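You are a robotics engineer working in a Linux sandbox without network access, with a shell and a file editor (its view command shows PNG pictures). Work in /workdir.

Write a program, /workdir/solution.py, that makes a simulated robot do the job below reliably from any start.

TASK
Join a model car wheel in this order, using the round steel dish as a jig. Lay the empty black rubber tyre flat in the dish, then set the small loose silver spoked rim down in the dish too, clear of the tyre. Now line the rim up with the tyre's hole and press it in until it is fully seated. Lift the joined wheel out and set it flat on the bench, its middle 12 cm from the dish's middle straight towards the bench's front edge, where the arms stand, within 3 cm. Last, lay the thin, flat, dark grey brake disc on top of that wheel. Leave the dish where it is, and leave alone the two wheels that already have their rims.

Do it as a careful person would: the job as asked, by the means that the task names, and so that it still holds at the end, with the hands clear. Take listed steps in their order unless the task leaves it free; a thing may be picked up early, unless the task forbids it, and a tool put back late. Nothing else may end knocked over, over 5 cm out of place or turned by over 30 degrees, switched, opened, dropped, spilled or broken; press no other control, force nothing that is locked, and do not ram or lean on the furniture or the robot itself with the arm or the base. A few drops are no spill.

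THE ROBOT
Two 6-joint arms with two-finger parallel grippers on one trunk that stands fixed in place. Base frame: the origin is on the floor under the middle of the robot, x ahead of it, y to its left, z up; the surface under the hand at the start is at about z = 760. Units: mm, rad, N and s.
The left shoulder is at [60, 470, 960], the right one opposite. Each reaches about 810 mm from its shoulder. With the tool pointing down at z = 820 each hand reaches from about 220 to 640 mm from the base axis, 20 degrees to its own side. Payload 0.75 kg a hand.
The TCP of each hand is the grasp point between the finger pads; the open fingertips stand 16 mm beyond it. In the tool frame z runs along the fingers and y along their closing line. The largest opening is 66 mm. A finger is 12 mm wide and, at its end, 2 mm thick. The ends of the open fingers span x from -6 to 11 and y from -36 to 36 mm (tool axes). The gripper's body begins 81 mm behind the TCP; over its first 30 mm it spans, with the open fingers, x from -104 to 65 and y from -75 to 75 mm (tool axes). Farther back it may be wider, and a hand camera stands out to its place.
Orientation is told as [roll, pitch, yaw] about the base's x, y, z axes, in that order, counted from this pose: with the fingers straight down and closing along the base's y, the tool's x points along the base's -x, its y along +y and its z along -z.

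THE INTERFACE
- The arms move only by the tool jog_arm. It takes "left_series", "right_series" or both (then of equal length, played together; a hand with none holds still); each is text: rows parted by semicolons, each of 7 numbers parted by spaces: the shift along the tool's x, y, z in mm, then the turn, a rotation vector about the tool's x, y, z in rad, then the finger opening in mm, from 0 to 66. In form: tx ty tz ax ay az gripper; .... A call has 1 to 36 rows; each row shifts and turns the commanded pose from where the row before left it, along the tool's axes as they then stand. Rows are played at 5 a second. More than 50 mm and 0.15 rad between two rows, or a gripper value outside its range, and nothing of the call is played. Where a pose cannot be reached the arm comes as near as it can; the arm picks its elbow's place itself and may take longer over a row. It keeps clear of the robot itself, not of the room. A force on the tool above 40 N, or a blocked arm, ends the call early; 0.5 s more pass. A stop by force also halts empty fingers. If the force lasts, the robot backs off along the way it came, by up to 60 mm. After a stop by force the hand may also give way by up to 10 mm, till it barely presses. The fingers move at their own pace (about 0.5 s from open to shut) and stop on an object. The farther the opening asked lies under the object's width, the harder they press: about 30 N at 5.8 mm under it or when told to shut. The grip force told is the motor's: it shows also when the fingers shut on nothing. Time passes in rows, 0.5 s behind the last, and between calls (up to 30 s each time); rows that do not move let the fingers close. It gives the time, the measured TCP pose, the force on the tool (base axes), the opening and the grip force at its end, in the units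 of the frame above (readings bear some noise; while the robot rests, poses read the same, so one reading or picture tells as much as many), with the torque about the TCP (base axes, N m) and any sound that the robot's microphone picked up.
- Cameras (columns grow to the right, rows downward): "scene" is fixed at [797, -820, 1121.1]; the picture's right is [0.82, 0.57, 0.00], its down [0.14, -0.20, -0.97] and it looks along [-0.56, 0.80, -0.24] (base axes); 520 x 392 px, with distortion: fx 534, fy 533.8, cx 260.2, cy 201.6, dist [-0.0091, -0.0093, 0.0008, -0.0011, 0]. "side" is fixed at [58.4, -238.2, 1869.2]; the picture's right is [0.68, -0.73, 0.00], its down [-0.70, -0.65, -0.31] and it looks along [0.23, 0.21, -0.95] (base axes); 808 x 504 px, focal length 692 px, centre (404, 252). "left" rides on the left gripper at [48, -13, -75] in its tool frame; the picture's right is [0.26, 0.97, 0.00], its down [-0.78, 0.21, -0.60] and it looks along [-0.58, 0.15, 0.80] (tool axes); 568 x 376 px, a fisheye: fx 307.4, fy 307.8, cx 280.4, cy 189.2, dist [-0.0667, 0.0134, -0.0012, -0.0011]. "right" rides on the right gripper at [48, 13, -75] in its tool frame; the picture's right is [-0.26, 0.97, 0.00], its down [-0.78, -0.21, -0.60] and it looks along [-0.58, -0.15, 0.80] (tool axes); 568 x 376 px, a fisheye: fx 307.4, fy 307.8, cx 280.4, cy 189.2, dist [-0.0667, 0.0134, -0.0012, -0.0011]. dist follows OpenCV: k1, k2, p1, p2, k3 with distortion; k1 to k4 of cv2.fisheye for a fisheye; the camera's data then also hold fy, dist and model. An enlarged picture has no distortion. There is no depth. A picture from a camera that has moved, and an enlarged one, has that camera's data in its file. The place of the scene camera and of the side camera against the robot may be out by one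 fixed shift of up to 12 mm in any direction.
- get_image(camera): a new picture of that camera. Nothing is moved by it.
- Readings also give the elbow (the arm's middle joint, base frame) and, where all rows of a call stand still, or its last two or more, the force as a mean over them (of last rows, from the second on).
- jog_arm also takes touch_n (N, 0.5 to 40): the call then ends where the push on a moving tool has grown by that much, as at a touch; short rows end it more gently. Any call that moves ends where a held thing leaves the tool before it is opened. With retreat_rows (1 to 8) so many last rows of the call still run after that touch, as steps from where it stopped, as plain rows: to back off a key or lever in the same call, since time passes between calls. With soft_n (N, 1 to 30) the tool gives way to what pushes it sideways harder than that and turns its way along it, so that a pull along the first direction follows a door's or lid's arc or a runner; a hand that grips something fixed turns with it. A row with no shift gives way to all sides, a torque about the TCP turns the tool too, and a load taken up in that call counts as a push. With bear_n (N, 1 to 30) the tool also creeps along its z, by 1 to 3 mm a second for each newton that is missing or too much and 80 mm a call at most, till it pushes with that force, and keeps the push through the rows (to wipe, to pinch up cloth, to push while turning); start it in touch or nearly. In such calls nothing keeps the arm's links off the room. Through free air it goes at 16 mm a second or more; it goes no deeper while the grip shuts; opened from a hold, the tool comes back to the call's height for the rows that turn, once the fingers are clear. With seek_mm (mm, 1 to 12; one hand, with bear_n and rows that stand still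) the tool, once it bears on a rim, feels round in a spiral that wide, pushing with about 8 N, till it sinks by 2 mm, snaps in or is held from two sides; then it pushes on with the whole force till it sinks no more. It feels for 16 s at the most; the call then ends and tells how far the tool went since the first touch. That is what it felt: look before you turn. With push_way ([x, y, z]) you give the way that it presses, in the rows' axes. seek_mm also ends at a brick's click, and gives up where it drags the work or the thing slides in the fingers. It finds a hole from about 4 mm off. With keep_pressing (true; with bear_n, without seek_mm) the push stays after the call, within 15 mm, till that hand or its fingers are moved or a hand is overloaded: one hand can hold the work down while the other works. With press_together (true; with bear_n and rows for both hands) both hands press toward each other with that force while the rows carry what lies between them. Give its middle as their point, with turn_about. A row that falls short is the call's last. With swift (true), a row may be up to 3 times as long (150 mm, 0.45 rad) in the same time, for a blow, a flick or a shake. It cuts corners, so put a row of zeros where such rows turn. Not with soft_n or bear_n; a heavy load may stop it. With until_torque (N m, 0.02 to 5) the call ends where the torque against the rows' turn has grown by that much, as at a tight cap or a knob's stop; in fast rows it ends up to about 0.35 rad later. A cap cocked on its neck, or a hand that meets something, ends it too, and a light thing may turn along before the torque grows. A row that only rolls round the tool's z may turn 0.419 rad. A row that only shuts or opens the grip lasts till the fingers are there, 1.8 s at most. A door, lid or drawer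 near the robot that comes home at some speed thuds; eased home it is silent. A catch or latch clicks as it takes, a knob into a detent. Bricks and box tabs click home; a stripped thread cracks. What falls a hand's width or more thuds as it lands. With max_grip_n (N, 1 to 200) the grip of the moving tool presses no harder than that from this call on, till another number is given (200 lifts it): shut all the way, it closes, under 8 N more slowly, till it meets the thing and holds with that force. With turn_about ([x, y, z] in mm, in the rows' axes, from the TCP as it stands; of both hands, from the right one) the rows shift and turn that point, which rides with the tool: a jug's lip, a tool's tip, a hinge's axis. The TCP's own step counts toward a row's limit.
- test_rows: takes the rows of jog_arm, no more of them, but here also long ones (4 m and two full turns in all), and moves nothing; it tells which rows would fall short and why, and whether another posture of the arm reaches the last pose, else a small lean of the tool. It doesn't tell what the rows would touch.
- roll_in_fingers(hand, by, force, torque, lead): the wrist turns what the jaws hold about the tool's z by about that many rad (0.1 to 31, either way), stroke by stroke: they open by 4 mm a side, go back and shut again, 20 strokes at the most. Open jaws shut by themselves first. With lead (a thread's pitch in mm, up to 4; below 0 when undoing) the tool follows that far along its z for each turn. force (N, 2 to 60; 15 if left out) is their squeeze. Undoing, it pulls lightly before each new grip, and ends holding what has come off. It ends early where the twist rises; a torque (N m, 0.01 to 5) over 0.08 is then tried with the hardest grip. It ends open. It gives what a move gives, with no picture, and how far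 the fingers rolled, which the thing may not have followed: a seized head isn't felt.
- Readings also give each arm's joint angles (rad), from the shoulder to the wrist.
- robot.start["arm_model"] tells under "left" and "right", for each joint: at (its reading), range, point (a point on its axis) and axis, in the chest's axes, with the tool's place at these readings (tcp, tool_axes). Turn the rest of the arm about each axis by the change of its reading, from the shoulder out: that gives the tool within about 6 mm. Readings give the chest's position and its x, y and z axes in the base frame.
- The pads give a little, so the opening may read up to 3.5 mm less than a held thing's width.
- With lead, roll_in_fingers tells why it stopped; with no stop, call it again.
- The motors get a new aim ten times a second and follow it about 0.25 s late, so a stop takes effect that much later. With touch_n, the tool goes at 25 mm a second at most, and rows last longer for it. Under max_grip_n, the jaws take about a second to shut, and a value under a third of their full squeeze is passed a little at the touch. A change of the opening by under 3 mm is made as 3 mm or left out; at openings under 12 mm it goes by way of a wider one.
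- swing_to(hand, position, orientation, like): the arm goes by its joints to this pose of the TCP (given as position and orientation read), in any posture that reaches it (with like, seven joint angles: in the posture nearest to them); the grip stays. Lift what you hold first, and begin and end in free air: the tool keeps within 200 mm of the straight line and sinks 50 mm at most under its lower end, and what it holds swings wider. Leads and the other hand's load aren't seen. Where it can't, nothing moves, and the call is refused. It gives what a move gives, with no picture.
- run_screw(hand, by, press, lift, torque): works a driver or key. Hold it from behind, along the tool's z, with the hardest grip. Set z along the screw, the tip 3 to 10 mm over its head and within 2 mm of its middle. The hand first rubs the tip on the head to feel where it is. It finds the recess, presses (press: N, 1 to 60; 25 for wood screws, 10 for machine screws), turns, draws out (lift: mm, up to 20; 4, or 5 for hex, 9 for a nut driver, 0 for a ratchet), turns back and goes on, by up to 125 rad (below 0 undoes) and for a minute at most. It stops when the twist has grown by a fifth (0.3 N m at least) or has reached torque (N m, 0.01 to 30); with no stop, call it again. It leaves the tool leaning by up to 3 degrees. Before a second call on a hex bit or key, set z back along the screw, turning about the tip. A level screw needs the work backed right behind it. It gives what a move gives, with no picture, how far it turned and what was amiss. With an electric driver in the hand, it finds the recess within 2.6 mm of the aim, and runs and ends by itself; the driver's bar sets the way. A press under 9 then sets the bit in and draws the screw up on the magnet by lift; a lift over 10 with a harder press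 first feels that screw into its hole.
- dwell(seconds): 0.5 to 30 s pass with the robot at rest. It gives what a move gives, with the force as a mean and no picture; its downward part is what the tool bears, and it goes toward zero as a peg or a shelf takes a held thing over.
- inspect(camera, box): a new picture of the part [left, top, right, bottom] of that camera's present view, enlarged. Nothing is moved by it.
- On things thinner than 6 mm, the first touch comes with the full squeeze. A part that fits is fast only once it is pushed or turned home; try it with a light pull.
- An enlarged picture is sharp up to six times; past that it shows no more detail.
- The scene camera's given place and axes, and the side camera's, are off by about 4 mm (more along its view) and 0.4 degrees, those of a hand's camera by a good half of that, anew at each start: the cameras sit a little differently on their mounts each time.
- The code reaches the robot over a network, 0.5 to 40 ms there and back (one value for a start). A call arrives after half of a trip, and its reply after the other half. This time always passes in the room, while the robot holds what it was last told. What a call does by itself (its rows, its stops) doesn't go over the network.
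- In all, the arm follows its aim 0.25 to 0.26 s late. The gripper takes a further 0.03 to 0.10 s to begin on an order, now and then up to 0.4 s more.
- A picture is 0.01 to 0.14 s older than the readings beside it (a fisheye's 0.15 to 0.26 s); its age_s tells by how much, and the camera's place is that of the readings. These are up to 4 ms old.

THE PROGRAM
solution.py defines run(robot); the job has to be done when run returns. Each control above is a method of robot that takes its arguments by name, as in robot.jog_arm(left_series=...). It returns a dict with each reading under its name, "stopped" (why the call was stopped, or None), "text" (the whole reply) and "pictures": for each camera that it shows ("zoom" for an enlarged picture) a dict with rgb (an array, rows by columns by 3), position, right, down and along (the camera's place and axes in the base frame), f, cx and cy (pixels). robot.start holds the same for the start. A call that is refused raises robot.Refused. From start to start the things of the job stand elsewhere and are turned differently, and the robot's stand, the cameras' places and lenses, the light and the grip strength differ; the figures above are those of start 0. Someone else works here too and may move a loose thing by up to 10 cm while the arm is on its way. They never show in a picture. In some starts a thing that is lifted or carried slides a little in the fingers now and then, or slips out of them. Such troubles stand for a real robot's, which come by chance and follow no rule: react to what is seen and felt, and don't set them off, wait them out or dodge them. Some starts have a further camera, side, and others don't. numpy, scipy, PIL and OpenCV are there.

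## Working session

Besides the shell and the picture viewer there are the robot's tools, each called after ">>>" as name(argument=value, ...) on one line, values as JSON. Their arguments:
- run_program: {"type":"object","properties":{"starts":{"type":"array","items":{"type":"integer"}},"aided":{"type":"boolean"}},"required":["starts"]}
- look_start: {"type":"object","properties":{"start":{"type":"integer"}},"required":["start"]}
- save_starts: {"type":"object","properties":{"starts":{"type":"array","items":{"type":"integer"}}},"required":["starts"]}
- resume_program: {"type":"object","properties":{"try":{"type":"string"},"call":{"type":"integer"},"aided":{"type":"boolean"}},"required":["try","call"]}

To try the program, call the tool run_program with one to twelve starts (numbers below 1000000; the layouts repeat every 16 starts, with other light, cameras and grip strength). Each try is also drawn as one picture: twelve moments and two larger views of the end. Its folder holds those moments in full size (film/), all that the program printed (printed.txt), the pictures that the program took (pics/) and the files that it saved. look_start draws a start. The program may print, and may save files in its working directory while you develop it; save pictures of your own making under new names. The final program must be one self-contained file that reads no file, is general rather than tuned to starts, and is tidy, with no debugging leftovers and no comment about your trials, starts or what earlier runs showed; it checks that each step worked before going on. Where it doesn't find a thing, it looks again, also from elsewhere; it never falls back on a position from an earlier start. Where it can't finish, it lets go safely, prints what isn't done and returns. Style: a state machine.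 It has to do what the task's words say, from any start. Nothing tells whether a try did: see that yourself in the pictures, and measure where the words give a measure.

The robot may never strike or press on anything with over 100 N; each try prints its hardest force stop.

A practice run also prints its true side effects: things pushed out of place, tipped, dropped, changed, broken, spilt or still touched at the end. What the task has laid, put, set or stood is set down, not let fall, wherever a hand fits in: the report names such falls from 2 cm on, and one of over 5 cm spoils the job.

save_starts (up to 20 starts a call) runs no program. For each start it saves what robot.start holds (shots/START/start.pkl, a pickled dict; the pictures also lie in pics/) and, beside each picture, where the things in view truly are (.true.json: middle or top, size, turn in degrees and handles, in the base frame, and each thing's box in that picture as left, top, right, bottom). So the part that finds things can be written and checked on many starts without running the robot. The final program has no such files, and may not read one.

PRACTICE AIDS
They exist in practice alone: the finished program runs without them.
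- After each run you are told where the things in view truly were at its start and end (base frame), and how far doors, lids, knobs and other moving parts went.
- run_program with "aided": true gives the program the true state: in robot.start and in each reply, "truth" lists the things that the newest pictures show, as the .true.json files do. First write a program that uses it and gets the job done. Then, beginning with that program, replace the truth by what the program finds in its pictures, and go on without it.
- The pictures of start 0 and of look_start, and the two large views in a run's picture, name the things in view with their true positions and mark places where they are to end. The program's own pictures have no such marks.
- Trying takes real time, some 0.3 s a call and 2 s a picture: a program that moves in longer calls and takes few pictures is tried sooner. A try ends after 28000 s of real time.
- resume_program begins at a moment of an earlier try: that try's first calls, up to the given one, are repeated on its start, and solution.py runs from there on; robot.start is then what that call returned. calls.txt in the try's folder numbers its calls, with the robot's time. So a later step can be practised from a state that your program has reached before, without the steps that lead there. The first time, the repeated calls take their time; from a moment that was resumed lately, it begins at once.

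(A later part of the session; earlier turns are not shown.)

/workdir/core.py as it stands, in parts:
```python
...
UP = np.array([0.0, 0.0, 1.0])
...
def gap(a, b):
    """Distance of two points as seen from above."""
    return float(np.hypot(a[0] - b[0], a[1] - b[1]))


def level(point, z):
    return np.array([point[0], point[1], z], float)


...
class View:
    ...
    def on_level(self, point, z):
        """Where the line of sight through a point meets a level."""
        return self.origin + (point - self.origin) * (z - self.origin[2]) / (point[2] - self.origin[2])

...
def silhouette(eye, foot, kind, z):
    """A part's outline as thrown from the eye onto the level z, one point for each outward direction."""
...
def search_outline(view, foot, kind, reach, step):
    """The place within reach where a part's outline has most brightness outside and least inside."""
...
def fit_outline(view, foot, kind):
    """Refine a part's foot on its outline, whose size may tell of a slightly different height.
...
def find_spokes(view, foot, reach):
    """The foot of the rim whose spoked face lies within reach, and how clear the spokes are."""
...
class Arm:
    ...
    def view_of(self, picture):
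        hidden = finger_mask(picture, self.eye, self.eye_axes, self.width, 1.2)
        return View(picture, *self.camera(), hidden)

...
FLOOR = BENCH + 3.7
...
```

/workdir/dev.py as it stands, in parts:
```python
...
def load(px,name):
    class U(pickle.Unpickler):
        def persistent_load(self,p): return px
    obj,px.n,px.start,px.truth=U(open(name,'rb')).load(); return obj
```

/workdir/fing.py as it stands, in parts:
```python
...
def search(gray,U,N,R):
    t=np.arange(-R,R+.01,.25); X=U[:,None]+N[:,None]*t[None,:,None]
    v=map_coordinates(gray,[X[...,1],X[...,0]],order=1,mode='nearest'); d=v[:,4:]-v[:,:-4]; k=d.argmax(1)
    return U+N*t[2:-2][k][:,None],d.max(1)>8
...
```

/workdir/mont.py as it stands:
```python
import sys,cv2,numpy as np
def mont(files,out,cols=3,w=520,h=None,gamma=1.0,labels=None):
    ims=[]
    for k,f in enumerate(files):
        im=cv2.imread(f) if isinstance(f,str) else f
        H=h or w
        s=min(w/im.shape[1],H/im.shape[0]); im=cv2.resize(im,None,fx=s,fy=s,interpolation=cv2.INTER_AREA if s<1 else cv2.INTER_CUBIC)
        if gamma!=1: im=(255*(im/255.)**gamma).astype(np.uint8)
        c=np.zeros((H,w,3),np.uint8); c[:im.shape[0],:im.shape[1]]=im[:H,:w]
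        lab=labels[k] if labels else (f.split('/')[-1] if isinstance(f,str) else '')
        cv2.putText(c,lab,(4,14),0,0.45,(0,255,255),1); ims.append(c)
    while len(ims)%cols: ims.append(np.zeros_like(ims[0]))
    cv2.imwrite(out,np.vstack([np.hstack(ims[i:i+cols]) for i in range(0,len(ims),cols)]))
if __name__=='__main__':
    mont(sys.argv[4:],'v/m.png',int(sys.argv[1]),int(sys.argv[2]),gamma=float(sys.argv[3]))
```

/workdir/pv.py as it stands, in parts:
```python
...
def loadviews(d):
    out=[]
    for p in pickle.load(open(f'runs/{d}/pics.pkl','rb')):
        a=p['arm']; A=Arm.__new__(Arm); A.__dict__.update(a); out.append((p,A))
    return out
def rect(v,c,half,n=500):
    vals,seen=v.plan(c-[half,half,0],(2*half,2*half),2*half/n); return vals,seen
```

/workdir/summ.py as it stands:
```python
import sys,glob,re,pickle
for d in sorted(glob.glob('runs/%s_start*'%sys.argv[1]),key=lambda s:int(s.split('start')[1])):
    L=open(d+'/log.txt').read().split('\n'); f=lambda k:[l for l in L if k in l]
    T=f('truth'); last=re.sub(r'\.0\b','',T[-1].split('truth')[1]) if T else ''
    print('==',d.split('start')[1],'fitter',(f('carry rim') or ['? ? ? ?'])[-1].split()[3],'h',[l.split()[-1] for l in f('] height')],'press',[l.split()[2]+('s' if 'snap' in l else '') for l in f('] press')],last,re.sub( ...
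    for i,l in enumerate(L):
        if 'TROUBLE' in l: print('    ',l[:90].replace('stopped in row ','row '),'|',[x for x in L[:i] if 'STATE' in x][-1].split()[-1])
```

View /workdir/v/m.png

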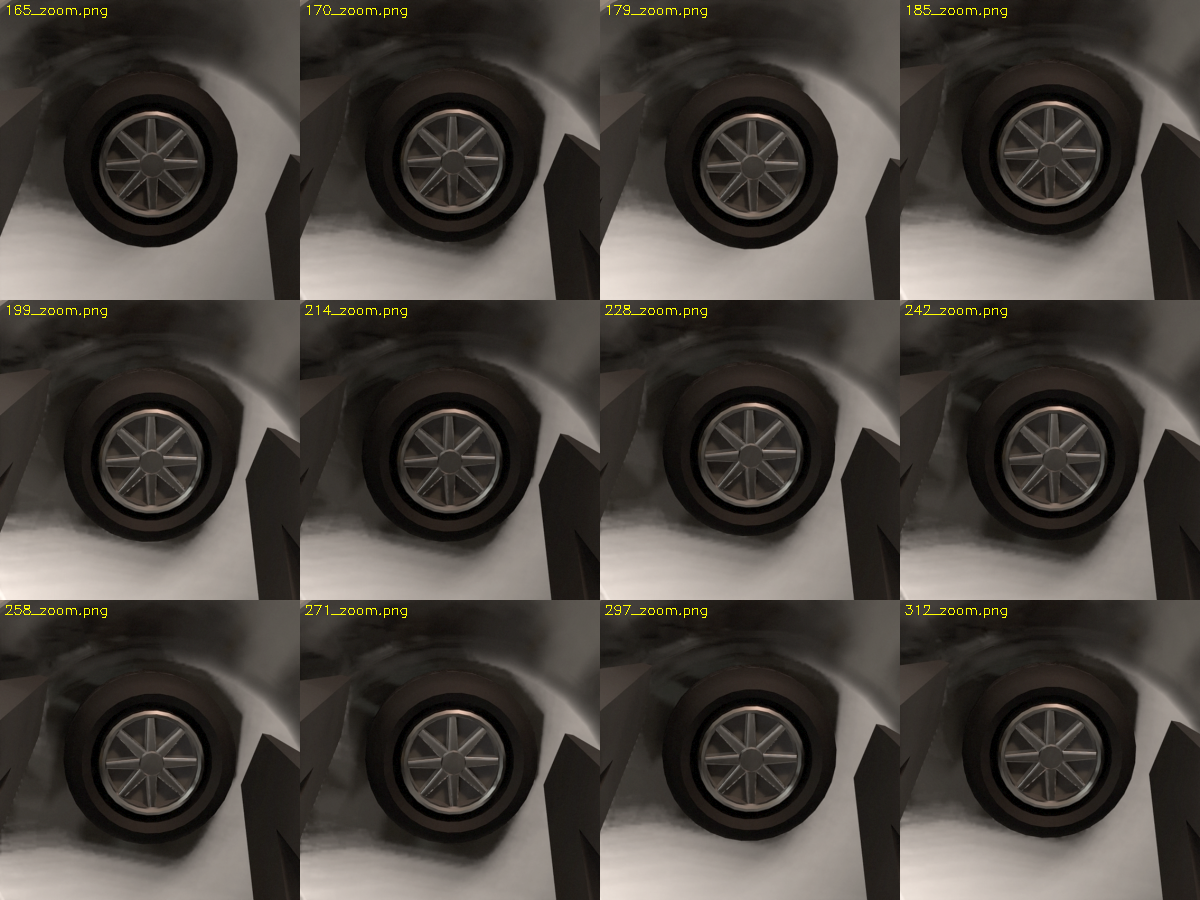

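```bash
cd /workdir && python3 - <<'EOF'
import glob,re,collections
import numpy as np
d=collections.defaultdict(list)
for f in sorted(glob.glob('runs/01[5-7]_start*/log.txt')):
    st=''; L=open(f).read().split('\n')
    for i,l in enumerate(L):
        if 'STATE' in l: st=l.split()[-1]
        m=re.search(r'measure tyre \[.*\] (\S+) (\S+)',l)
        if m:
            fits,sight=map(float,m.groups()); 
            d[st+(' afterdown' if ' down ' in L[i-1] else '')].append(fits/max(sight,.3))
for k,v in d.items(): print(k,len(v),np.sort(v)[:10].round(2),np.median(v).round(2))
EOF
```

```text
look_round 61 [0.44 0.46 0.5  0.51 0.51 0.52 0.52 0.52 0.53 0.54] 0.85
lay_tyre 65 [0.   0.   0.   0.31 0.47 0.54 0.55 0.59 0.6  0.61] 1.0
lay_tyre afterdown 31 [0.57 0.77 0.78 0.78 0.85 0.86 0.94 0.95 0.95 0.96] 0.99
insert_rim 25 [0.61 0.7  0.75 0.8  0.84 0.85 0.88 0.91 0.92 0.95] 0.97
press_rim 14 [0.9  0.91 0.92 0.94 0.95 0.96 0.96 0.96 0.97 0.98] 0.96
set_wheel 27 [0.8  0.86 0.86 0.86 0.92 0.93 0.93 0.94 0.94 0.96] 0.97
set_wheel afterdown 18 [0.82 0.85 0.86 0.86 0.88 0.93 0.95 0.99 0.99 0.99] 0.99
lay_disc 9 [0.84 0.86 0.89 0.89 0.92 0.92 0.92 0.92 0.92] 0.92
inspect_jig 6 [0.97 0.99 0.99 1.   1.   1.  ] 1.0
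check_all 6 [1. 1. 1. 1. 1. 1.] 1.0
```

>>> run_program(starts=[8,9,10,12,14,15], aided=true)

```text
start 8: the program ran to its end; ended at 252 s after 193 calls; force stops 0; side effects: none; picture: runs/019_start8/film.png
truly, at the start (base frame, mm): front model tyre middle [342.0, 35.0, 765.0], turned -12.0 degrees; steel parts dish middle [465.0, 24.0, 768.0], turned -90.0 degrees; front silver model wheel middle [390.0, 150.0, 764.0], turned -90.0 degrees; bench front strip top [315.0, 100.0, 760.0], turned -90.0 degrees; grey brake disc middle [367.0, -185.0, 762.0], turned 113.0 degrees; red cabin tub middle [506.0, 152.0, 771.0], turned -70.0 degrees; steel tweezers middle [456.0, -200.0, 764.0], turned -90.0 degrees; tweezers leaf middle [451.0, -200.0, 763.0], turned to -0.0 degrees (shut 0.0, open 4.0); small clear bag middle [630.0, 88.0, 763.0]; red car seat middle [625.0, 301.0, 771.0], turned -150.0 degrees; left-hand red intake duct middle [647.0, 265.0, 765.0], turned -52.0 degrees; red headlamp cover pair middle [658.0, 75.0, 761.0], turned -99.0 degrees; toothpick middle [687.0, 80.0, 766.0], turned -171.0 degrees; toothpick middle [698.0, 136.0, 761.0], turned -100.0 degrees; red dashboard middle [693.0, 66.0, 769.0], turned -169.0 degrees; black rear subframe middle [727.0, 91.0, 762.0], turned -110.0 degrees
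truly, at the end (base frame, mm): front model tyre middle [344.0, 25.0, 765.0], turned -11.0 degrees; steel parts dish middle [462.0, 26.0, 768.0], turned -90.0 degrees; front silver model wheel middle [344.0, 25.0, 765.0], turned -104.0 degrees; bench front strip top [315.0, 100.0, 760.0], turned -90.0 degrees; grey brake disc middle [345.0, 25.0, 771.0], turned 132.0 degrees; tweezers leaf middle [451.0, -200.0, 763.0], turned to -0.0 degrees (shut 0.0, open 4.0); steel tweezers middle [456.0, -200.0, 764.0], turned -90.0 degrees; grey sanding stick middle [465.0, 500.0, 762.0], turned -86.0 degrees; kit box lid middle [595.0, -382.0, 780.0], turned 0.0 degrees; red cabin tub middle [506.0, 152.0, 771.0], turned -70.0 degrees; red car seat middle [625.0, 301.0, 771.0], turned -150.0 degrees; clear window piece middle [438.0, -639.0, 767.0], turned -170.0 degrees; open kit box middle [385.0, -665.0, 784.0], turned 180.0 degrees; left-hand red intake duct middle [647.0, 265.0, 765.0], turned -52.0 degrees; rear silver model wheel middle [413.0, -687.0, 767.0], turned -90.0 degrees; rear model tyre middle [413.0, -687.0, 767.0], turned -90.0 degrees
truly, parts that move: tweezers leaf turns from 0 (shut) to 4 (open) degrees: -0 at the start, -0 to -0 on the way, -0 at the end
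step: the fingers didn't come down round the tyre
Done.

start 9: the program ran to its end; ended at 250 s after 183 calls; force stops 0; side effects: none; picture: runs/019_start9/film.png
truly, at the start (base frame, mm): front model tyre middle [378.0, 44.0, 765.0], turned 159.0 degrees; steel parts dish middle [484.0, 23.0, 768.0], turned -90.0 degrees; front silver model wheel middle [390.0, 200.0, 764.0], turned -90.0 degrees; bench front strip top [315.0, 150.0, 760.0], turned -90.0 degrees; grey brake disc middle [296.0, -30.0, 762.0], turned -162.0 degrees; steel tweezers middle [456.0, -150.0, 764.0], turned -90.0 degrees; tweezers leaf middle [451.0, -150.0, 763.0], turned to -0.0 degrees (shut 0.0, open 4.0); red cabin tub middle [506.0, 202.0, 771.0], turned -70.0 degrees; small clear bag middle [630.0, 138.0, 763.0]; red car seat middle [625.0, 351.0, 771.0], turned -150.0 degrees; red headlamp cover pair middle [658.0, 125.0, 761.0], turned -99.0 degrees; left-hand red intake duct middle [647.0, 315.0, 765.0], turned -52.0 degrees; black chassis pan middle [667.0, -5.0, 770.0], turned -90.0 degrees; toothpick middle [687.0, 130.0, 766.0], turned -171.0 degrees; red dashboard middle [693.0, 116.0, 769.0], turned -169.0 degrees; kit box lid middle [595.0, -332.0, 780.0], turned 0.0 degrees
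truly, at the end (base frame, mm): front model tyre middle [365.0, 20.0, 765.0], turned 154.0 degrees; steel parts dish middle [482.0, 24.0, 768.0], turned -91.0 degrees; front silver model wheel middle [365.0, 20.0, 765.0], turned -103.0 degrees; bench front strip top [315.0, 150.0, 760.0], turned -90.0 degrees; grey brake disc middle [364.0, 21.0, 771.0], turned -165.0 degrees; tweezers leaf middle [451.0, -150.0, 763.0], turned to -0.0 degrees (shut 0.0, open 4.0); red cabin tub middle [506.0, 202.0, 771.0], turned -70.0 degrees; grey sanding stick middle [465.0, 550.0, 762.0], turned -86.0 degrees; steel tweezers middle [456.0, -150.0, 764.0], turned -90.0 degrees; kit box lid middle [595.0, -332.0, 780.0], turned 0.0 degrees; clear window piece middle [438.0, -589.0, 767.0], turned -170.0 degrees; open kit box middle [385.0, -615.0, 784.0], turned 180.0 degrees; red car seat middle [625.0, 351.0, 771.0], turned -150.0 degrees; red body shell middle [345.0, -661.0, 782.0], turned -92.0 degrees; rear model tyre middle [413.0, -637.0, 767.0], turned -90.0 degrees; left-hand red intake duct middle [647.0, 315.0, 765.0], turned -52.0 degrees
truly, parts that move: tweezers leaf turns from 0 (shut) to 4 (open) degrees: -0 at the start, -0 to -0 on the way, -0 at the end
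step: the disc isn't where it was
Done.

start 10: the program ran to its end; ended at 265 s after 202 calls; force stops 1, the hardest at 40 N; side effects: none; picture: runs/019_start10/film.png
truly, at the start (base frame, mm): front model tyre middle [306.0, 134.0, 765.0], turned -36.0 degrees; steel parts dish middle [466.0, 49.0, 768.0], turned -90.0 degrees; front silver model wheel middle [390.0, 200.0, 764.0], turned -90.0 degrees; bench front strip top [315.0, 150.0, 760.0], turned -90.0 degrees; grey brake disc middle [399.0, -153.0, 762.0], turned 67.0 degrees; tweezers leaf middle [451.0, -150.0, 763.0], turned to -0.0 degrees (shut 0.0, open 4.0); steel tweezers middle [456.0, -150.0, 764.0], turned -90.0 degrees; red cabin tub middle [506.0, 202.0, 771.0], turned -70.0 degrees; small clear bag middle [630.0, 138.0, 763.0]; red headlamp cover pair middle [658.0, 125.0, 761.0], turned -99.0 degrees; red car seat middle [625.0, 351.0, 771.0], turned -150.0 degrees; black chassis pan middle [667.0, -5.0, 770.0], turned -90.0 degrees; left-hand red intake duct middle [647.0, 315.0, 765.0], turned -52.0 degrees; kit box lid middle [595.0, -332.0, 780.0], turned 0.0 degrees; toothpick middle [687.0, 130.0, 766.0], turned -171.0 degrees; toothpick middle [698.0, 186.0, 761.0], turned -100.0 degrees
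truly, at the end (base frame, mm): front model tyre middle [345.0, 49.0, 765.0], turned -44.0 degrees; steel parts dish middle [464.0, 50.0, 768.0], turned -91.0 degrees; front silver model wheel middle [345.0, 49.0, 765.0], turned -109.0 degrees; bench front strip top [315.0, 150.0, 760.0], turned -90.0 degrees; grey brake disc middle [345.0, 49.0, 771.0], turned 75.0 degrees; tweezers leaf middle [451.0, -150.0, 763.0], turned to -0.0 degrees (shut 0.0, open 4.0); red cabin tub middle [506.0, 202.0, 771.0], turned -70.0 degrees; grey sanding stick middle [465.0, 550.0, 762.0], turned -86.0 degrees; steel tweezers middle [456.0, -150.0, 764.0], turned -90.0 degrees; kit box lid middle [595.0, -332.0, 780.0], turned 0.0 degrees; clear window piece middle [438.0, -589.0, 767.0], turned -170.0 degrees; open kit box middle [385.0, -615.0, 784.0], turned 180.0 degrees; red body shell middle [345.0, -661.0, 782.0], turned -92.0 degrees; red car seat middle [625.0, 351.0, 771.0], turned -150.0 degrees; rear model tyre middle [413.0, -637.0, 767.0], turned -90.0 degrees; left-hand red intake duct middle [647.0, 315.0, 765.0], turned -52.0 degrees
truly, parts that move: tweezers leaf turns from 0 (shut) to 4 (open) degrees: -0 at the start, -0 to -0 on the way, -0 at the end
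step: the disc isn't where it was
step: stopped in row 3 (right hand): the force on the tool passed its limit at 40 N (the readings are from after the stop); the commanded pose is now the measured one
Done.

start 12: the program ran to its end; ended at 217 s after 176 calls; force stops 0; side effects: none; picture: runs/019_start12/film.png
truly, at the start (base frame, mm): front model tyre middle [351.0, 3.0, 765.0], turned 110.0 degrees; steel parts dish middle [489.0, -39.0, 768.0], turned -90.0 degrees; front silver model wheel middle [390.0, 100.0, 764.0], turned -90.0 degrees; bench front strip top [315.0, 50.0, 760.0], turned -90.0 degrees; grey brake disc middle [334.0, -204.0, 762.0], turned 90.0 degrees; steel tweezers middle [456.0, -250.0, 764.0], turned -90.0 degrees; tweezers leaf middle [451.0, -250.0, 763.0], turned to -0.0 degrees (shut 0.0, open 4.0); red cabin tub middle [506.0, 102.0, 771.0], turned -70.0 degrees; black chassis pan middle [667.0, -105.0, 770.0], turned -90.0 degrees; small clear bag middle [630.0, 38.0, 763.0]; kit box lid middle [595.0, -432.0, 780.0], turned 0.0 degrees; instruction sheet middle [704.0, -237.0, 760.0], its own corners [[576.0, -146.0, 760.0], [575.0, -328.0, 760.0], [832.0, -329.0, 760.0], [833.0, -147.0, 760.0]], 100% lying open; red headlamp cover pair middle [658.0, 25.0, 761.0], turned -99.0 degrees; model engine middle [718.0, -107.0, 774.0], turned -90.0 degrees; toothpick middle [687.0, 30.0, 766.0], turned -171.0 degrees; red dashboard middle [693.0, 16.0, 769.0], turned -169.0 degrees
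truly, at the end (base frame, mm): front model tyre middle [364.0, -37.0, 765.0], turned 108.0 degrees; steel parts dish middle [483.0, -39.0, 768.0], turned -88.0 degrees; front silver model wheel middle [364.0, -37.0, 765.0], turned -99.0 degrees; bench front strip top [315.0, 50.0, 760.0], turned -90.0 degrees; grey brake disc middle [364.0, -37.0, 771.0], turned 101.0 degrees; tweezers leaf middle [451.0, -250.0, 763.0], turned to -0.0 degrees (shut 0.0, open 4.0); steel tweezers middle [456.0, -250.0, 764.0], turned -90.0 degrees; grey sanding stick middle [465.0, 450.0, 762.0], turned -86.0 degrees; kit box lid middle [595.0, -432.0, 780.0], turned 0.0 degrees; red cabin tub middle [506.0, 102.0, 771.0], turned -70.0 degrees; red car seat middle [625.0, 251.0, 771.0], turned -150.0 degrees; clear window piece middle [438.0, -689.0, 767.0], turned -170.0 degrees; left-hand red intake duct middle [647.0, 215.0, 765.0], turned -52.0 degrees; steel paint stirrer middle [532.0, 628.0, 761.0], turned 0.0 degrees; open kit box middle [385.0, -715.0, 784.0], turned 180.0 degrees; blue decal card middle [675.0, 425.0, 760.0], turned -90.0 degrees
truly, parts that move: tweezers leaf turns from 0 (shut) to 4 (open) degrees: -0 at the start, -0 to -0 on the way, -0 at the end
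Done.

start 14: the program ran to its end; ended at 228 s after 177 calls; force stops 0; side effects: none; picture: runs/019_start14/film.png
truly, at the start (base frame, mm): front model tyre middle [379.0, -73.0, 765.0], turned 150.0 degrees; steel parts dish middle [470.0, -60.0, 768.0], turned -90.0 degrees; front silver model wheel middle [390.0, 100.0, 764.0], turned -90.0 degrees; bench front strip top [315.0, 50.0, 760.0], turned -90.0 degrees; grey brake disc middle [429.0, -231.0, 762.0], turned 13.0 degrees; tweezers leaf middle [451.0, -250.0, 763.0], turned to -0.0 degrees (shut 0.0, open 4.0); steel tweezers middle [456.0, -250.0, 764.0], turned -90.0 degrees; kit box lid middle [595.0, -432.0, 780.0], turned 0.0 degrees; red cabin tub middle [506.0, 102.0, 771.0], turned -70.0 degrees; instruction sheet middle [704.0, -237.0, 760.0], its own corners [[576.0, -146.0, 760.0], [575.0, -328.0, 760.0], [832.0, -329.0, 760.0], [833.0, -147.0, 760.0]], 100% lying open; black chassis pan middle [667.0, -105.0, 770.0], turned -90.0 degrees; small clear bag middle [630.0, 38.0, 763.0]; model engine middle [718.0, -107.0, 774.0], turned -90.0 degrees; red headlamp cover pair middle [658.0, 25.0, 761.0], turned -99.0 degrees; red car seat middle [625.0, 251.0, 771.0], turned -150.0 degrees; silver exhaust silencer middle [753.0, -116.0, 766.0], turned -90.0 degrees
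truly, at the end (base frame, mm): front model tyre middle [351.0, -59.0, 765.0], turned 155.0 degrees; steel parts dish middle [468.0, -61.0, 768.0], turned -90.0 degrees; front silver model wheel middle [351.0, -59.0, 765.0], turned -116.0 degrees; bench front strip top [315.0, 50.0, 760.0], turned -90.0 degrees; grey brake disc middle [351.0, -60.0, 771.0], turned 26.0 degrees; tweezers leaf middle [451.0, -250.0, 763.0], turned to -0.0 degrees (shut 0.0, open 4.0); grey sanding stick middle [465.0, 450.0, 762.0], turned -86.0 degrees; steel tweezers middle [456.0, -250.0, 764.0], turned -90.0 degrees; kit box lid middle [595.0, -432.0, 780.0], turned 0.0 degrees; red car seat middle [625.0, 251.0, 771.0], turned -150.0 degrees; red cabin tub middle [506.0, 102.0, 771.0], turned -70.0 degrees; steel paint stirrer middle [532.0, 628.0, 761.0], turned 0.0 degrees; left-hand red intake duct middle [647.0, 215.0, 765.0], turned -52.0 degrees; blue decal card middle [675.0, 425.0, 760.0], turned -90.0 degrees; race number decal middle [681.0, 411.0, 761.0], turned -90.0 degrees; instrument decal middle [681.0, 441.0, 761.0], turned -90.0 degrees
truly, parts that move: tweezers leaf turns from 0 (shut) to 4 (open) degrees: -0 at the start, -0 to -0 on the way, -0 at the end
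step: the disc isn't where it was
Done.

start 15: the program ran to its end; ended at 247 s after 186 calls; force stops 0; side effects: none; picture: runs/019_start15/film.png
truly, at the start (base frame, mm): front model tyre middle [394.0, 119.0, 765.0], turned -143.0 degrees; steel parts dish middle [487.0, 33.0, 768.0], turned -90.0 degrees; front silver model wheel middle [390.0, 200.0, 764.0], turned -90.0 degrees; bench front strip top [315.0, 150.0, 760.0], turned -90.0 degrees; grey brake disc middle [368.0, -89.0, 762.0], turned -88.0 degrees; red cabin tub middle [506.0, 202.0, 771.0], turned -70.0 degrees; red car seat middle [625.0, 351.0, 771.0], turned -150.0 degrees; left-hand red intake duct middle [647.0, 315.0, 765.0], turned -52.0 degrees; steel tweezers middle [456.0, -150.0, 764.0], turned -90.0 degrees; tweezers leaf middle [451.0, -150.0, 763.0], turned to -0.0 degrees (shut 0.0, open 4.0); right-hand red intake duct middle [691.0, 351.0, 766.0], turned -64.0 degrees; small clear bag middle [630.0, 138.0, 763.0]; red roof panel middle [706.0, 335.0, 761.0], turned -90.0 degrees; grey sanding stick middle [465.0, 550.0, 762.0], turned -86.0 degrees; toothpick middle [713.0, 295.0, 761.0], turned -23.0 degrees; red car seat middle [712.0, 368.0, 776.0], turned -68.0 degrees
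truly, at the end (base frame, mm): front model tyre middle [363.0, 30.0, 765.0], turned -138.0 degrees; steel parts dish middle [482.0, 33.0, 768.0], turned -89.0 degrees; front silver model wheel middle [363.0, 30.0, 765.0], turned -100.0 degrees; bench front strip top [315.0, 150.0, 760.0], turned -90.0 degrees; grey brake disc middle [364.0, 29.0, 771.0], turned -80.0 degrees; tweezers leaf middle [451.0, -150.0, 763.0], turned to -0.0 degrees (shut 0.0, open 4.0); grey sanding stick middle [465.0, 550.0, 762.0], turned -86.0 degrees; steel tweezers middle [456.0, -150.0, 764.0], turned -90.0 degrees; red cabin tub middle [506.0, 202.0, 771.0], turned -70.0 degrees; kit box lid middle [595.0, -332.0, 780.0], turned 0.0 degrees; clear window piece middle [438.0, -589.0, 767.0], turned -170.0 degrees; open kit box middle [385.0, -615.0, 784.0], turned 180.0 degrees; red body shell middle [345.0, -661.0, 782.0], turned -92.0 degrees; red car seat middle [625.0, 351.0, 771.0], turned -150.0 degrees; left-hand red intake duct middle [647.0, 315.0, 765.0], turned -52.0 degrees; rear model tyre middle [451.0, -660.0, 767.0], turned -90.0 degrees
truly, parts that move: tweezers leaf turns from 0 (shut) to 4 (open) degrees: -0 at the start, -0 to -0 on the way, -0 at the end
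step: the tyre isn't where it was
step: the disc isn't where it was
Done.
```

```bash
cd /workdir && python3 summ.py 019; grep -B8 TROUBLE runs/019_start8/log.txt; sed -n '/STATE lay_disc/,$p' runs/019_start10/log.txt | cut -c1-170 | head -50
```

```text
== 8 fitter left h ['9.76'] press ['10s', '16s']  disc rim-tyre [0 0 0] disc-tyre [1 0 6] tyre-dish [-118 -1 -3] dish [462 26 768] tilt (0 0 0) final [0.2 0.5 10.0] [1.5 -0.6 0.0]
     [138] TROUBLE the fingers didn't come down round the tyre | set_wheel
== 9 fitter left h ['9.32'] press ['10s', '16s']  disc rim-tyre [0 0 0] disc-tyre [-1 1 6] tyre-dish [-117 -4 -3] dish [482 24 768] tilt (0 0 0) final [-1.0 1.8 10.0] [2.9 -2.6 0.0]
     [151] TROUBLE the disc isn't where it was | lay_disc
== 10 fitter left h ['9.64'] press ['10s', '16s']  disc rim-tyre [0 0 0] disc-tyre [0 0 6] tyre-dish [-119 -1 -3] dish [464 50 768] tilt (0 0 0) final [0.0 -0.5 10.0] [-0.9 -0.1 0.0]
     [155] TROUBLE the disc isn't where it was | lay_disc
     [170] TROUBLE row 3 (right hand): the force on the tool passed its limit at 40  | lay_disc
== 12 fitter right h ['9.45'] press ['10s', '16s']  disc rim-tyre [0 0 0] disc-tyre [0 0 6] tyre-dish [-119 2 -3] dish [483 -39 768] tilt (0 0 0) final [-0.2 1.0 10.0] [1.0 2.1 0.0]
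== 14 fitter right h ['9.76'] press ['10', '16s', '22s']  disc rim-tyre [0 0 0] disc-tyre [0 -1 6] tyre-dish [-117 2 -3] dish [468 -61 768] tilt (0 0 0) final [0.2 -0.8 10.0] [2.7 2.2 0.0]
     [147] TROUBLE the disc isn't where it was | lay_disc
== 15 fitter left h ['9.75'] press ['10s', '16s']  disc rim-tyre [0 0 0] disc-tyre [1 -1 6] tyre-dish [-119 -3 -3] dish [482 33 768] tilt (0 0 0) final [1.5 -1.2 10.0] [0.0 -2.0 0.0]
     [43] TROUBLE the tyre isn't where it was | lay_tyre
     [147] TROUBLE the disc isn't where it was | lay_disc
[124] press 16 (14.00 -15.40 17.00) [0.9 1.0 9.5] snap
[126]   truth pressed rim-tyre [0.0 0.0 0.0] disc-tyre [-105.0 -199.0 -7.0] tyre-dish [10.0 -12.0 1.0] dish [462.0 26.0 768.0] tilt (0 0 0)
[126] STATE set_wheel
[126] carry tyre left [474.8 8.2 763.7] [346.7 19.6 760.0] 17.00
[128]    measure tyre [-1.9 1.6 0.0] 0.87 1.00
[130]    measure tyre [-0.3 0.2 0.0] 0.83 1.00
[136]   down [0.9 -0.0 0.5] [-2.0 30.0 -0.0 -0.0 3.0 -3.0]
[138]    measure tyre [-0.8 2.5 0.0] 0.51 1.00
[138] TROUBLE the fingers didn't come down round the tyre
[152] STATE lay_disc
[155]    measure disc [4.6 -7.3 0.0] 0.00 0.81
[155] TROUBLE the disc isn't where it was
[155]   truth trouble rim-tyre [0.0 0.0 0.0] disc-tyre [50.0 -129.0 -3.0] tyre-dish [-120.0 -1.0 -3.0] dish [464.0 50.0 768.0] tilt (0 0 0)
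[155] STATE set_wheel
[155]   truth wheel rim-tyre [0.0 0.0 0.0] disc-tyre [50.0 -129.0 -3.0] tyre-dish [-120.0 -1.0 -3.0] dish [464.0 50.0 768.0] tilt (0 0 0)
[155] STATE lay_disc
[157] look right [380.0 -170.0 880.0] True ((tyre [351.0 46.0]) (disc [400.0 -83.0]) (rim [400.0 -84.0]))
[158]    measure disc [0.0 -0.8 0.0] 0.72 1.00
[160]    measure disc [-0.1 -0.7 0.0] 0.89 1.00
[162]    measure disc [-0.4 -0.2 0.0] 0.95 1.00
[166]   down [0.7 -0.0 0.9] [3.0 43.0 2.0 2.0 3.0 -7.0]
[168]    measure disc [-0.2 -0.1 0.0] 0.88 1.00
[169]   grip disc 11.80
[170] TROUBLE stopped in row 3 (right hand): the force on the tool passed its limit at 40 N (the readings are from after the stop); the commanded pose is now the measured
[170]   truth trouble rim-tyre [0.0 0.0 0.0] disc-tyre [49.0 -129.0 -3.0] tyre-dish [-120.0 -1.0 -3.0] dish [464.0 50.0 768.0] tilt (0 0 0)
[171] STATE set_wheel
[171]   truth wheel rim-tyre [0.0 0.0 0.0] disc-tyre [49.0 -129.0 -3.0] tyre-dish [-120.0 -1.0 -3.0] dish [464.0 50.0 768.0] tilt (0 0 0)
[171] STATE lay_disc
[173] look right [400.0 -100.0 890.0] True ((tyre [350.0 46.0]) (disc [398.0 -83.0]) (rim [399.0 -83.0]) (rim [454.0 -104.0]))
[174]    measure disc [0.1 -0.7 0.0] 0.84 1.00
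[176]    measure disc [-0.1 0.1 0.0] 0.89 1.00
[178]    measure disc [-0.1 -0.1 0.0] 0.95 1.00
[180]   down [0.7 -0.5 0.7] [1.0 32.0 10.0 -0.0 -4.0 -3.0]
[182]    measure disc [-0.0 0.1 0.0] 0.88 1.00
[183]   grip disc 11.80
[186]    measure tyre [0.3 0.5 0.0] 0.52 0.63
[187]    measure bore [-0.2 0.5 0.0] 0.77
[191]   down [-0.4 0.0 -1.3] [3.0 31.0 -0.0 -1.0 5.0 1.0]
[195]    measure bore [0.5 -0.5 0.0] 1.06
[195]   truth disc rim-tyre [0.0 0.0 0.0] disc-tyre [0.0 0.0 6.0] tyre-dish [-119.0 -1.0 -3.0] dish [464.0 50.0 768.0] tilt (0 0 0)
[195] STATE check_all
[197]    measure tyre [0.2 0.2 0.0] 1.00 1.00
[198]    measure bore [0.0 -0.5 0.0] 1.09
[201] look left [470.0 90.0 830.0] True ((dish [472.0 46.0]))
[201]    measure dish [-0.0 0.0 0.0] 0.88 0.88
[201] final [0.0 -0.5 10.0] [-0.9 -0.1 0.0]
```

```bash
cd /workdir && python3 - <<'EOF'
import pickle,glob,numpy as np
np.set_printoptions(precision=1,suppress=True,linewidth=200)
L=pickle.load(open('runs/019_start10/log.pkl','rb'))
for e in L:
    if 163<=e['n']<=171 and e['name']=='jog_arm':
        r=e['r']; print(e['n'],r['right_position'],r['right_force'],r['right_ft_torque'],r['right_joint angles'],r['right_grip_width'])
        if e['n']==170:
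            for row in e['kw']['right_series'].split(';'): print('   ',np.array(row.split(),float)*[1,1,1,1000,1000,1000,1])
# largest force readings over all logged runs
rows=[]
for f in glob.glob('runs/01[79]_start*/log.pkl'):
    for e in pickle.load(open(f,'rb')):
        if e['name']=='jog_arm':
            s='left' if 'left_series' in e['kw'] else 'right'
            rows.append((np.linalg.norm(e['r'][s+'_force']),f[5:16],e['n'],e['tag'],e['r'][s+'_force'],e['r'][s+'_joint angles'][3],e['r'][s+'_position']))
rows.sort(key=lambda r:-r[0])
for r in rows[:25]: print('%.0f'%r[0],*r[1:])
print(np.percentile([r[0] for r in rows],[50,90,99]))
EOF
```

```text
163 [394.3, -82.8, 778.5] [-10.0, -10.9, 4.1] [-0.29, 0.2, 0.13] [0.841, 0.707, 0.0, 1.478, 0.059, 0.824, 2.817] 24.0
164 [394.3, -82.8, 778.4] [5.4, 7.5, -1.4] [0.19, -0.3, 0.07] [0.841, 0.707, 0.0, 1.478, 0.059, 0.826, 2.817] 24.0
165 [394.1, -83.1, 778.3] [5.6, 7.2, -2.8] [0.26, -0.36, 0.03] [0.841, 0.707, 0.0, 1.478, 0.059, 0.826, 2.817] 24.0
166 [393.5, -85.0, 775.2] [-11.0, -13.4, 11.8] [0.15, -0.31, -0.1] [0.841, 0.716, 0.0, 1.475, 0.056, 0.836, 2.824] 23.8
167 [393.0, -84.8, 775.6] [0.8, -0.2, -2.5] [-0.13, 0.11, 0.03] [0.841, 0.716, 0.0, 1.471, 0.058, 0.841, 2.824] 24.0
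169 [393.0, -84.3, 775.8] [0.1, 1.1, 0.1] [-0.1, 0.01, 0.04] [0.841, 0.716, 0.0, 1.471, 0.058, 0.841, 2.824] 11.8
170 [392.0, -84.3, 779.4] [6.1, 8.1, 0.3] [-0.31, 0.19, 0.01] [0.841, 0.709, 0.0, 1.471, 0.063, 0.85, 2.822] 6.0
    [  0.4  -1.4 -12.9   2.4   3.1   1.    7.5]
    [ 1.3 -1.4 -7.3 -0.7  5.  -3.1  7.5]
    [ 0.8 -0.2 -5.9 -1.   4.3 -0.7  7.5]
    [ 0.5 -0.1 -3.8 -0.7  3.  -0.4  7.5]
    [ 0.2 -0.  -1.3 -0.2  1.  -0.2  7.5]
    [0.  0.  0.  0.  0.  0.  7.5]
    [0.  0.  0.  0.  0.  0.  7.5]
171 [394.5, -83.8, 818.3] [-1.8, -2.0, -7.8] [0.36, -0.25, 0.0] [0.843, 0.646, 0.0, 1.438, 0.045, 0.951, 2.822] 8.0
34 019_start14 122 press_rim [13.1, 13.5, 28.5] 1.267 [472.1, -56.1, 785.9]
31 017_start2/ 78 set_rim [15.9, 24.6, -8.6] 0.956 [390.1, 88.8, 800.4]
30 019_start12 125 press_rim [17.9, 15.5, 18.8] 1.232 [492.4, -33.2, 791.0]
30 017_start3/ 53 lay_tyre [18.3, 23.1, -5.8] 0.979 [398.3, 46.4, 798.5]
30 017_start2/ 116 insert_rim [22.5, 18.6, -5.7] 1.101 [496.1, -31.5, 801.9]
30 019_start8/ 154 set_wheel [20.1, -20.8, -6.9] 0.956 [469.7, 22.1, 798.1]
29 017_start3/ 76 set_rim [17.6, 22.2, -6.6] 0.972 [392.8, 85.3, 801.1]
29 019_start9/ 124 press_rim [16.0, -14.2, 19.5] 1.23 [486.4, 15.6, 783.2]
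29 019_start9/ 137 set_wheel [20.4, -19.1, -7.5] 0.974 [487.7, 19.1, 794.7]
28 017_start0/ 109 inspect_jig [20.0, -19.0, -6.8] 1.134 [481.6, -14.3, 806.0]
28 017_start2/ 141 set_wheel [-19.7, -20.3, 1.3] 0.935 [491.9, -28.1, 823.9]
28 019_start15 127 set_wheel [19.9, -19.3, -5.7] 0.956 [490.4, 34.2, 776.9]
28 017_start7/ 178 set_wheel [20.4, 18.6, -5.5] 0.935 [482.6, -74.2, 802.0]
28 017_start13 146 set_wheel [-18.9, -20.8, 0.0] 0.963 [482.2, -18.4, 819.6]
28 019_start14 57 lay_tyre [-18.4, -19.1, 8.2] 0.916 [475.9, -51.5, 778.5]
28 017_start13 58 lay_tyre [-20.1, -19.0, 2.2] 0.972 [481.1, -14.5, 801.8]
28 017_start0/ 119 set_wheel [-18.9, 20.1, 1.8] 0.946 [482.5, -15.5, 822.8]
28 017_start0/ 54 lay_tyre [-18.9, 19.9, 2.8] 0.96 [482.8, -19.6, 802.1]
27 019_start14 125 set_wheel [-19.7, -19.0, 0.1] 0.944 [476.1, -56.1, 818.5]
27 017_start3/ 55 lay_tyre [19.5, 17.9, -6.6] 1.084 [486.2, -39.0, 802.1]
27 017_start0/ 123 set_wheel [-19.5, 18.3, 5.2] 0.96 [481.9, -17.3, 788.2]
27 019_start8/ 124 press_rim [14.0, -15.4, 17.0] 1.257 [469.9, 21.3, 784.5]
27 017_start13 103 set_rim [-17.8, -18.1, 8.8] 0.929 [474.3, -36.6, 779.7]
27 017_start3/ 122 set_wheel [-19.4, -18.5, 1.3] 0.941 [484.5, -41.1, 822.5]
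27 017_start13 102 set_rim [-19.5, -18.0, 3.0] 0.922 [475.0, -36.2, 782.6]
[12.6 22.9 27.8]
```

```bash
cd /workdir && cat pv.py | head -30; python3 - <<'EOF'
import glob,re,pickle,cv2,numpy as np
from mont import mont
c=[]
for f in sorted(glob.glob('runs/01[5679]_start*/log.txt')):
    st=''; L=open(f).read().split('\n')
    for i,l in enumerate(L):
        if 'STATE' in l: st=l.split()[-1]
        m=re.search(r'^\[(\d+)\].*measure tyre \[.*\] (\S+) (\S+)',l)
        if m and st!='look_round':
            n,fits,sight=map(float,m.groups())
            if fits>0: c.append((fits/max(sight,.3),f[:-8],int(n),st,fits,sight))
c.sort(); ims=[];labs=[]
for r,d,n,st,fits,sight in c[:16]:
    p=[p for p in pickle.load(open(d+'/pics.pkl','rb')) if p['n']==n][0]
    ims.append(p['pic']['rgb'][...,::-1].copy()); labs.append('%s %d %s %.2f/%.2f'%(d[5:].replace('_start','s'),n,st[:7],fits,sight))
mont(ims,'v/m.png',4,300,gamma=0.6,labels=labs)
EOF
```

```text
import pickle
from core import *
np.set_printoptions(linewidth=220,suppress=True,precision=2)
def loadviews(d):
    out=[]
    for p in pickle.load(open(f'runs/{d}/pics.pkl','rb')):
        a=p['arm']; A=Arm.__new__(Arm); A.__dict__.update(a); out.append((p,A))
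    return out
def rect(v,c,half,n=500):
    vals,seen=v.plan(c-[half,half,0],(2*half,2*half),2*half/n); return vals,seen
```

View /workdir/v/m.png

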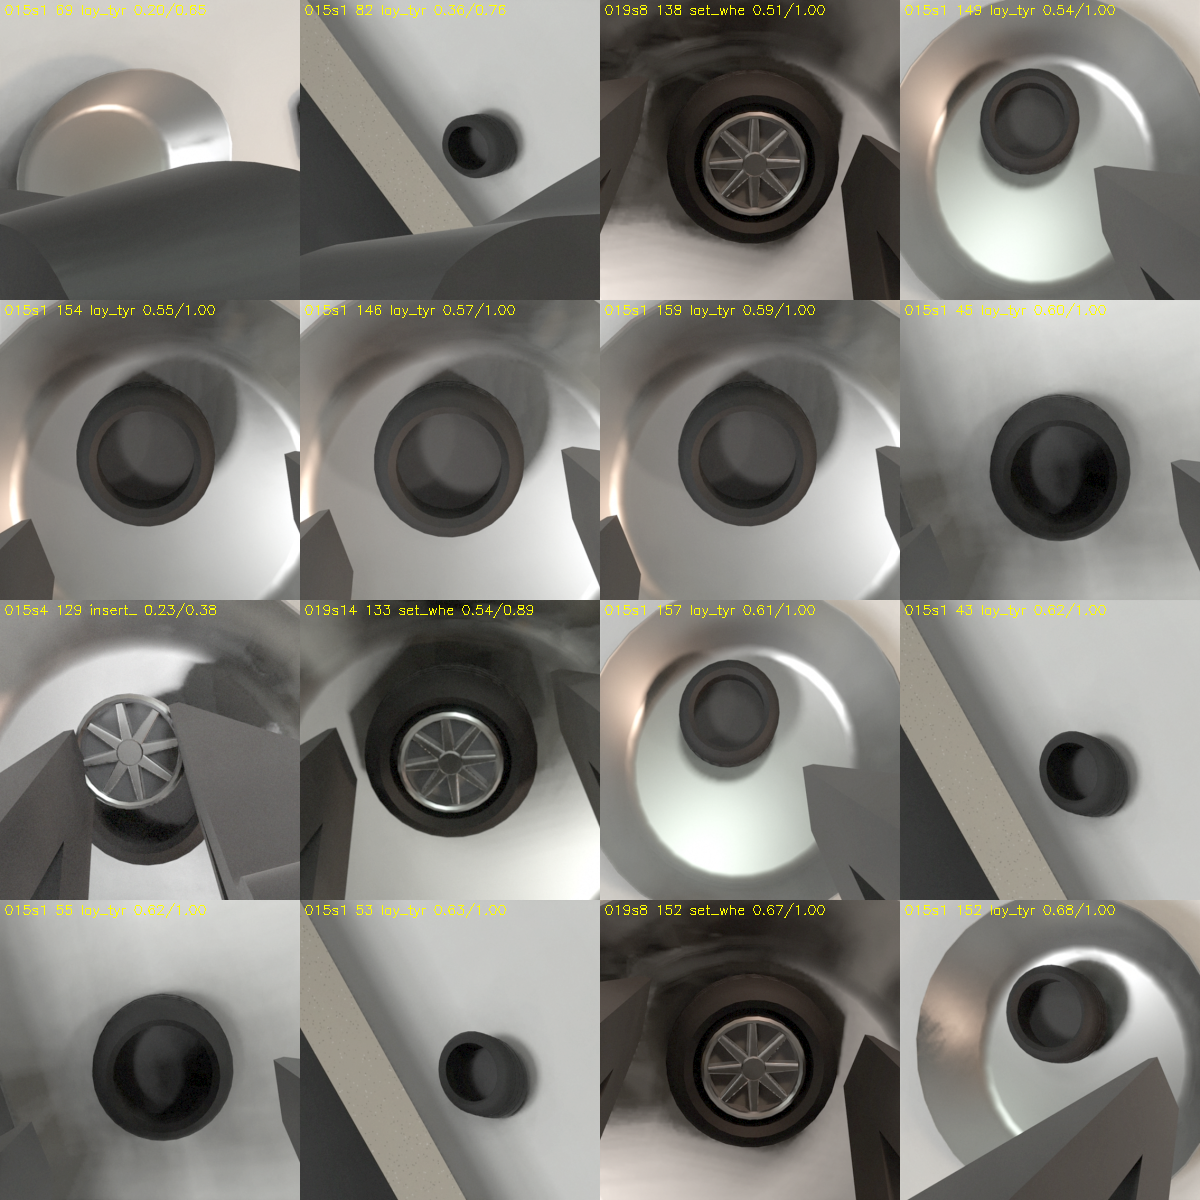

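```bash
cd /workdir && cat > t_ty.py <<'EOF'
import glob,re,sys
from pv import *
import core; core.dbg=lambda *a:None
rng=np.random.default_rng(0); pos=[];neg=[]
for d in sorted(glob.glob('runs/01[679]_start*')):
    L=open(d+'/log.txt').read().split('\n'); st='';ns={}
    for l in L:
        if 'STATE' in l: st=l.split()[-1]
        m=re.search(r'^\[(\d+)\].*measure tyre',l)
        if m and st in('set_wheel','inspect_jig','insert_rim'): ns[int(m.group(1))]=st
    for p,A in loadviews(d[5:]):
        if p['n'] not in ns: continue
        v=A.view_of(p['pic']); pic=p['pic']; h,w=pic['rgb'].shape[:2]
        ray=v.axes@np.array([(w/2-pic['cx'])/pic['f'],(h/2-pic['cy'])/pic['f'],1])
        z=p['truth']['tyre']['centre'][2]-5
        if not 762.5<z<765: continue
        g=level(v.on_level(v.origin+ray,FLOOR+5),FLOOR)
        f,fits,s=fit_outline(v,search_outline(v,g,'tyre',4,.7),'tyre')
        e=np.nan;sp=0
        if ns[p['n']]!='insert_rim':
            hub,sp=find_spokes(v,g+1.15*UP,5); e=gap(hub,f)
        pos.append((fits/max(s,.3),fits,s,e,sp,d[5:],p['n'],ns[p['n']]))
        for k in range(2):
            a=rng.uniform(0,7); g2=g+rng.uniform(9,20)*np.array([np.cos(a),np.sin(a),0])
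            f2,fits2,s2=fit_outline(v,search_outline(v,g2,'tyre',4,.7),'tyre')
            if gap(f2,f)>2 and gap(f2,g2)<6: neg.append((fits2/max(s2,.3),fits2,s2,gap(f2,f)))
pos.sort()
for r in pos[:14]: print(np.array(r[:5]),*r[5:])
e=np.array([r[3] for r in pos]); print(len(pos),'err',np.nanpercentile(e,[50,90,100]),'min spokes',min(r[4] for r in pos if r[4]))
neg.sort(reverse=True); print(len(neg)); print(np.array(neg[:8]))
EOF
python3 t_ty.py
```

```text
[0.41 0.23 0.57  nan 0.  ] 016_start4 119 insert_rim
[0.49 0.41 0.84 5.73 0.6 ] 019_start8 138 set_wheel
[0.72 0.72 1.   2.73 0.58] 019_start8 152 set_wheel
[0.73 0.43 0.59  nan 0.  ] 016_start1 99 insert_rim
[0.79 0.79 1.   0.06 0.64] 016_start4 169 set_wheel
[0.8  0.49 0.62  nan 0.  ] 016_start1 117 insert_rim
[0.81 0.81 1.   0.57 0.55] 016_start4 177 set_wheel
[0.81 0.81 1.   9.47 0.21] 019_start8 142 set_wheel
[0.82 0.46 0.56  nan 0.  ] 017_start7 139 insert_rim
[0.83 0.82 0.99 0.09 0.63] 019_start9 135 set_wheel
[0.84 0.51 0.61  nan 0.  ] 016_start11 142 insert_rim
[0.84 0.84 1.   0.11 0.81] 019_start10 131 set_wheel
[0.84 0.84 1.   0.5  0.58] 019_start8 130 set_wheel
[0.84 0.84 1.   0.73 0.48] 019_start10 138 set_wheel
86 err [0.13 0.73 9.47] min spokes 0.21138416348198796
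154
[[ 0.69  0.66  0.96  6.24]
 [ 0.6   0.47  0.78 14.98]
 [ 0.57  0.49  0.86 13.44]
 [ 0.57  0.41  0.72 18.01]
 [ 0.55  0.42  0.77 12.82]
 [ 0.54  0.42  0.78 14.7 ]
 [ 0.53  0.41  0.77 12.91]
 [ 0.53  0.49  0.93  8.9 ]]
```

```bash
cd /workdir && cat > t_ty2.py <<'EOF'
from pv import *
from mont import mont
ims=[];labs=[]
for d,n in [('019_start8',138),('019_start8',152),('016_start4',119),('016_start1',99),('017_start7',139),('016_start11',142),('019_start14',63),('019_start10',None)]:
    V=loadviews(d)
    if n is None or not any(p['n']==n for p,A in V):
        import re
        st='';n=None
        for l in open('runs/%s/log.txt'%d):
            if 'STATE' in l: st=l.split()[-1]
            m=re.search(r'^\[(\d+)\].*measure tyre',l)
            if m and st=='lay_tyre': n=int(m.group(1))
    p,A=[x for x in V if x[0]['n']==n][0]
    v=A.view_of(p['pic']); pic=p['pic']; h,w=pic['rgb'].shape[:2]
    ray=v.axes@np.array([(w/2-pic['cx'])/pic['f'],(h/2-pic['cy'])/pic['f'],1])
    g=level(v.on_level(v.origin+ray,FLOOR+5),FLOOR)
    f,fits,s=fit_outline(v,search_outline(v,g,'tyre',4,.7),'tyre')
    vals,seen=rect(v,g+10*UP,20,400)
    im=np.clip((np.log(vals+3)-np.log(6))/np.log(200/6),0,1)*255
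    im=cv2.cvtColor(im.astype(np.uint8),cv2.COLOR_GRAY2BGR); im[~seen,0]=160
    for q in silhouette(v.origin,f,'tyre',FLOOR+10)[::3]:
        cv2.circle(im,tuple(((q-g)[:2]*10+200).round().astype(int).tolist()),1,(0,0,255),-1)
    ims.append(im); labs.append('%s %d %.2f/%.2f %s'%(d,n,fits,s,pic['rgb'].shape[:2]))
mont(ims,'v/m.png',4,360,labels=labs)
EOF
python3 t_ty2.py
```

```text
(no output)
```

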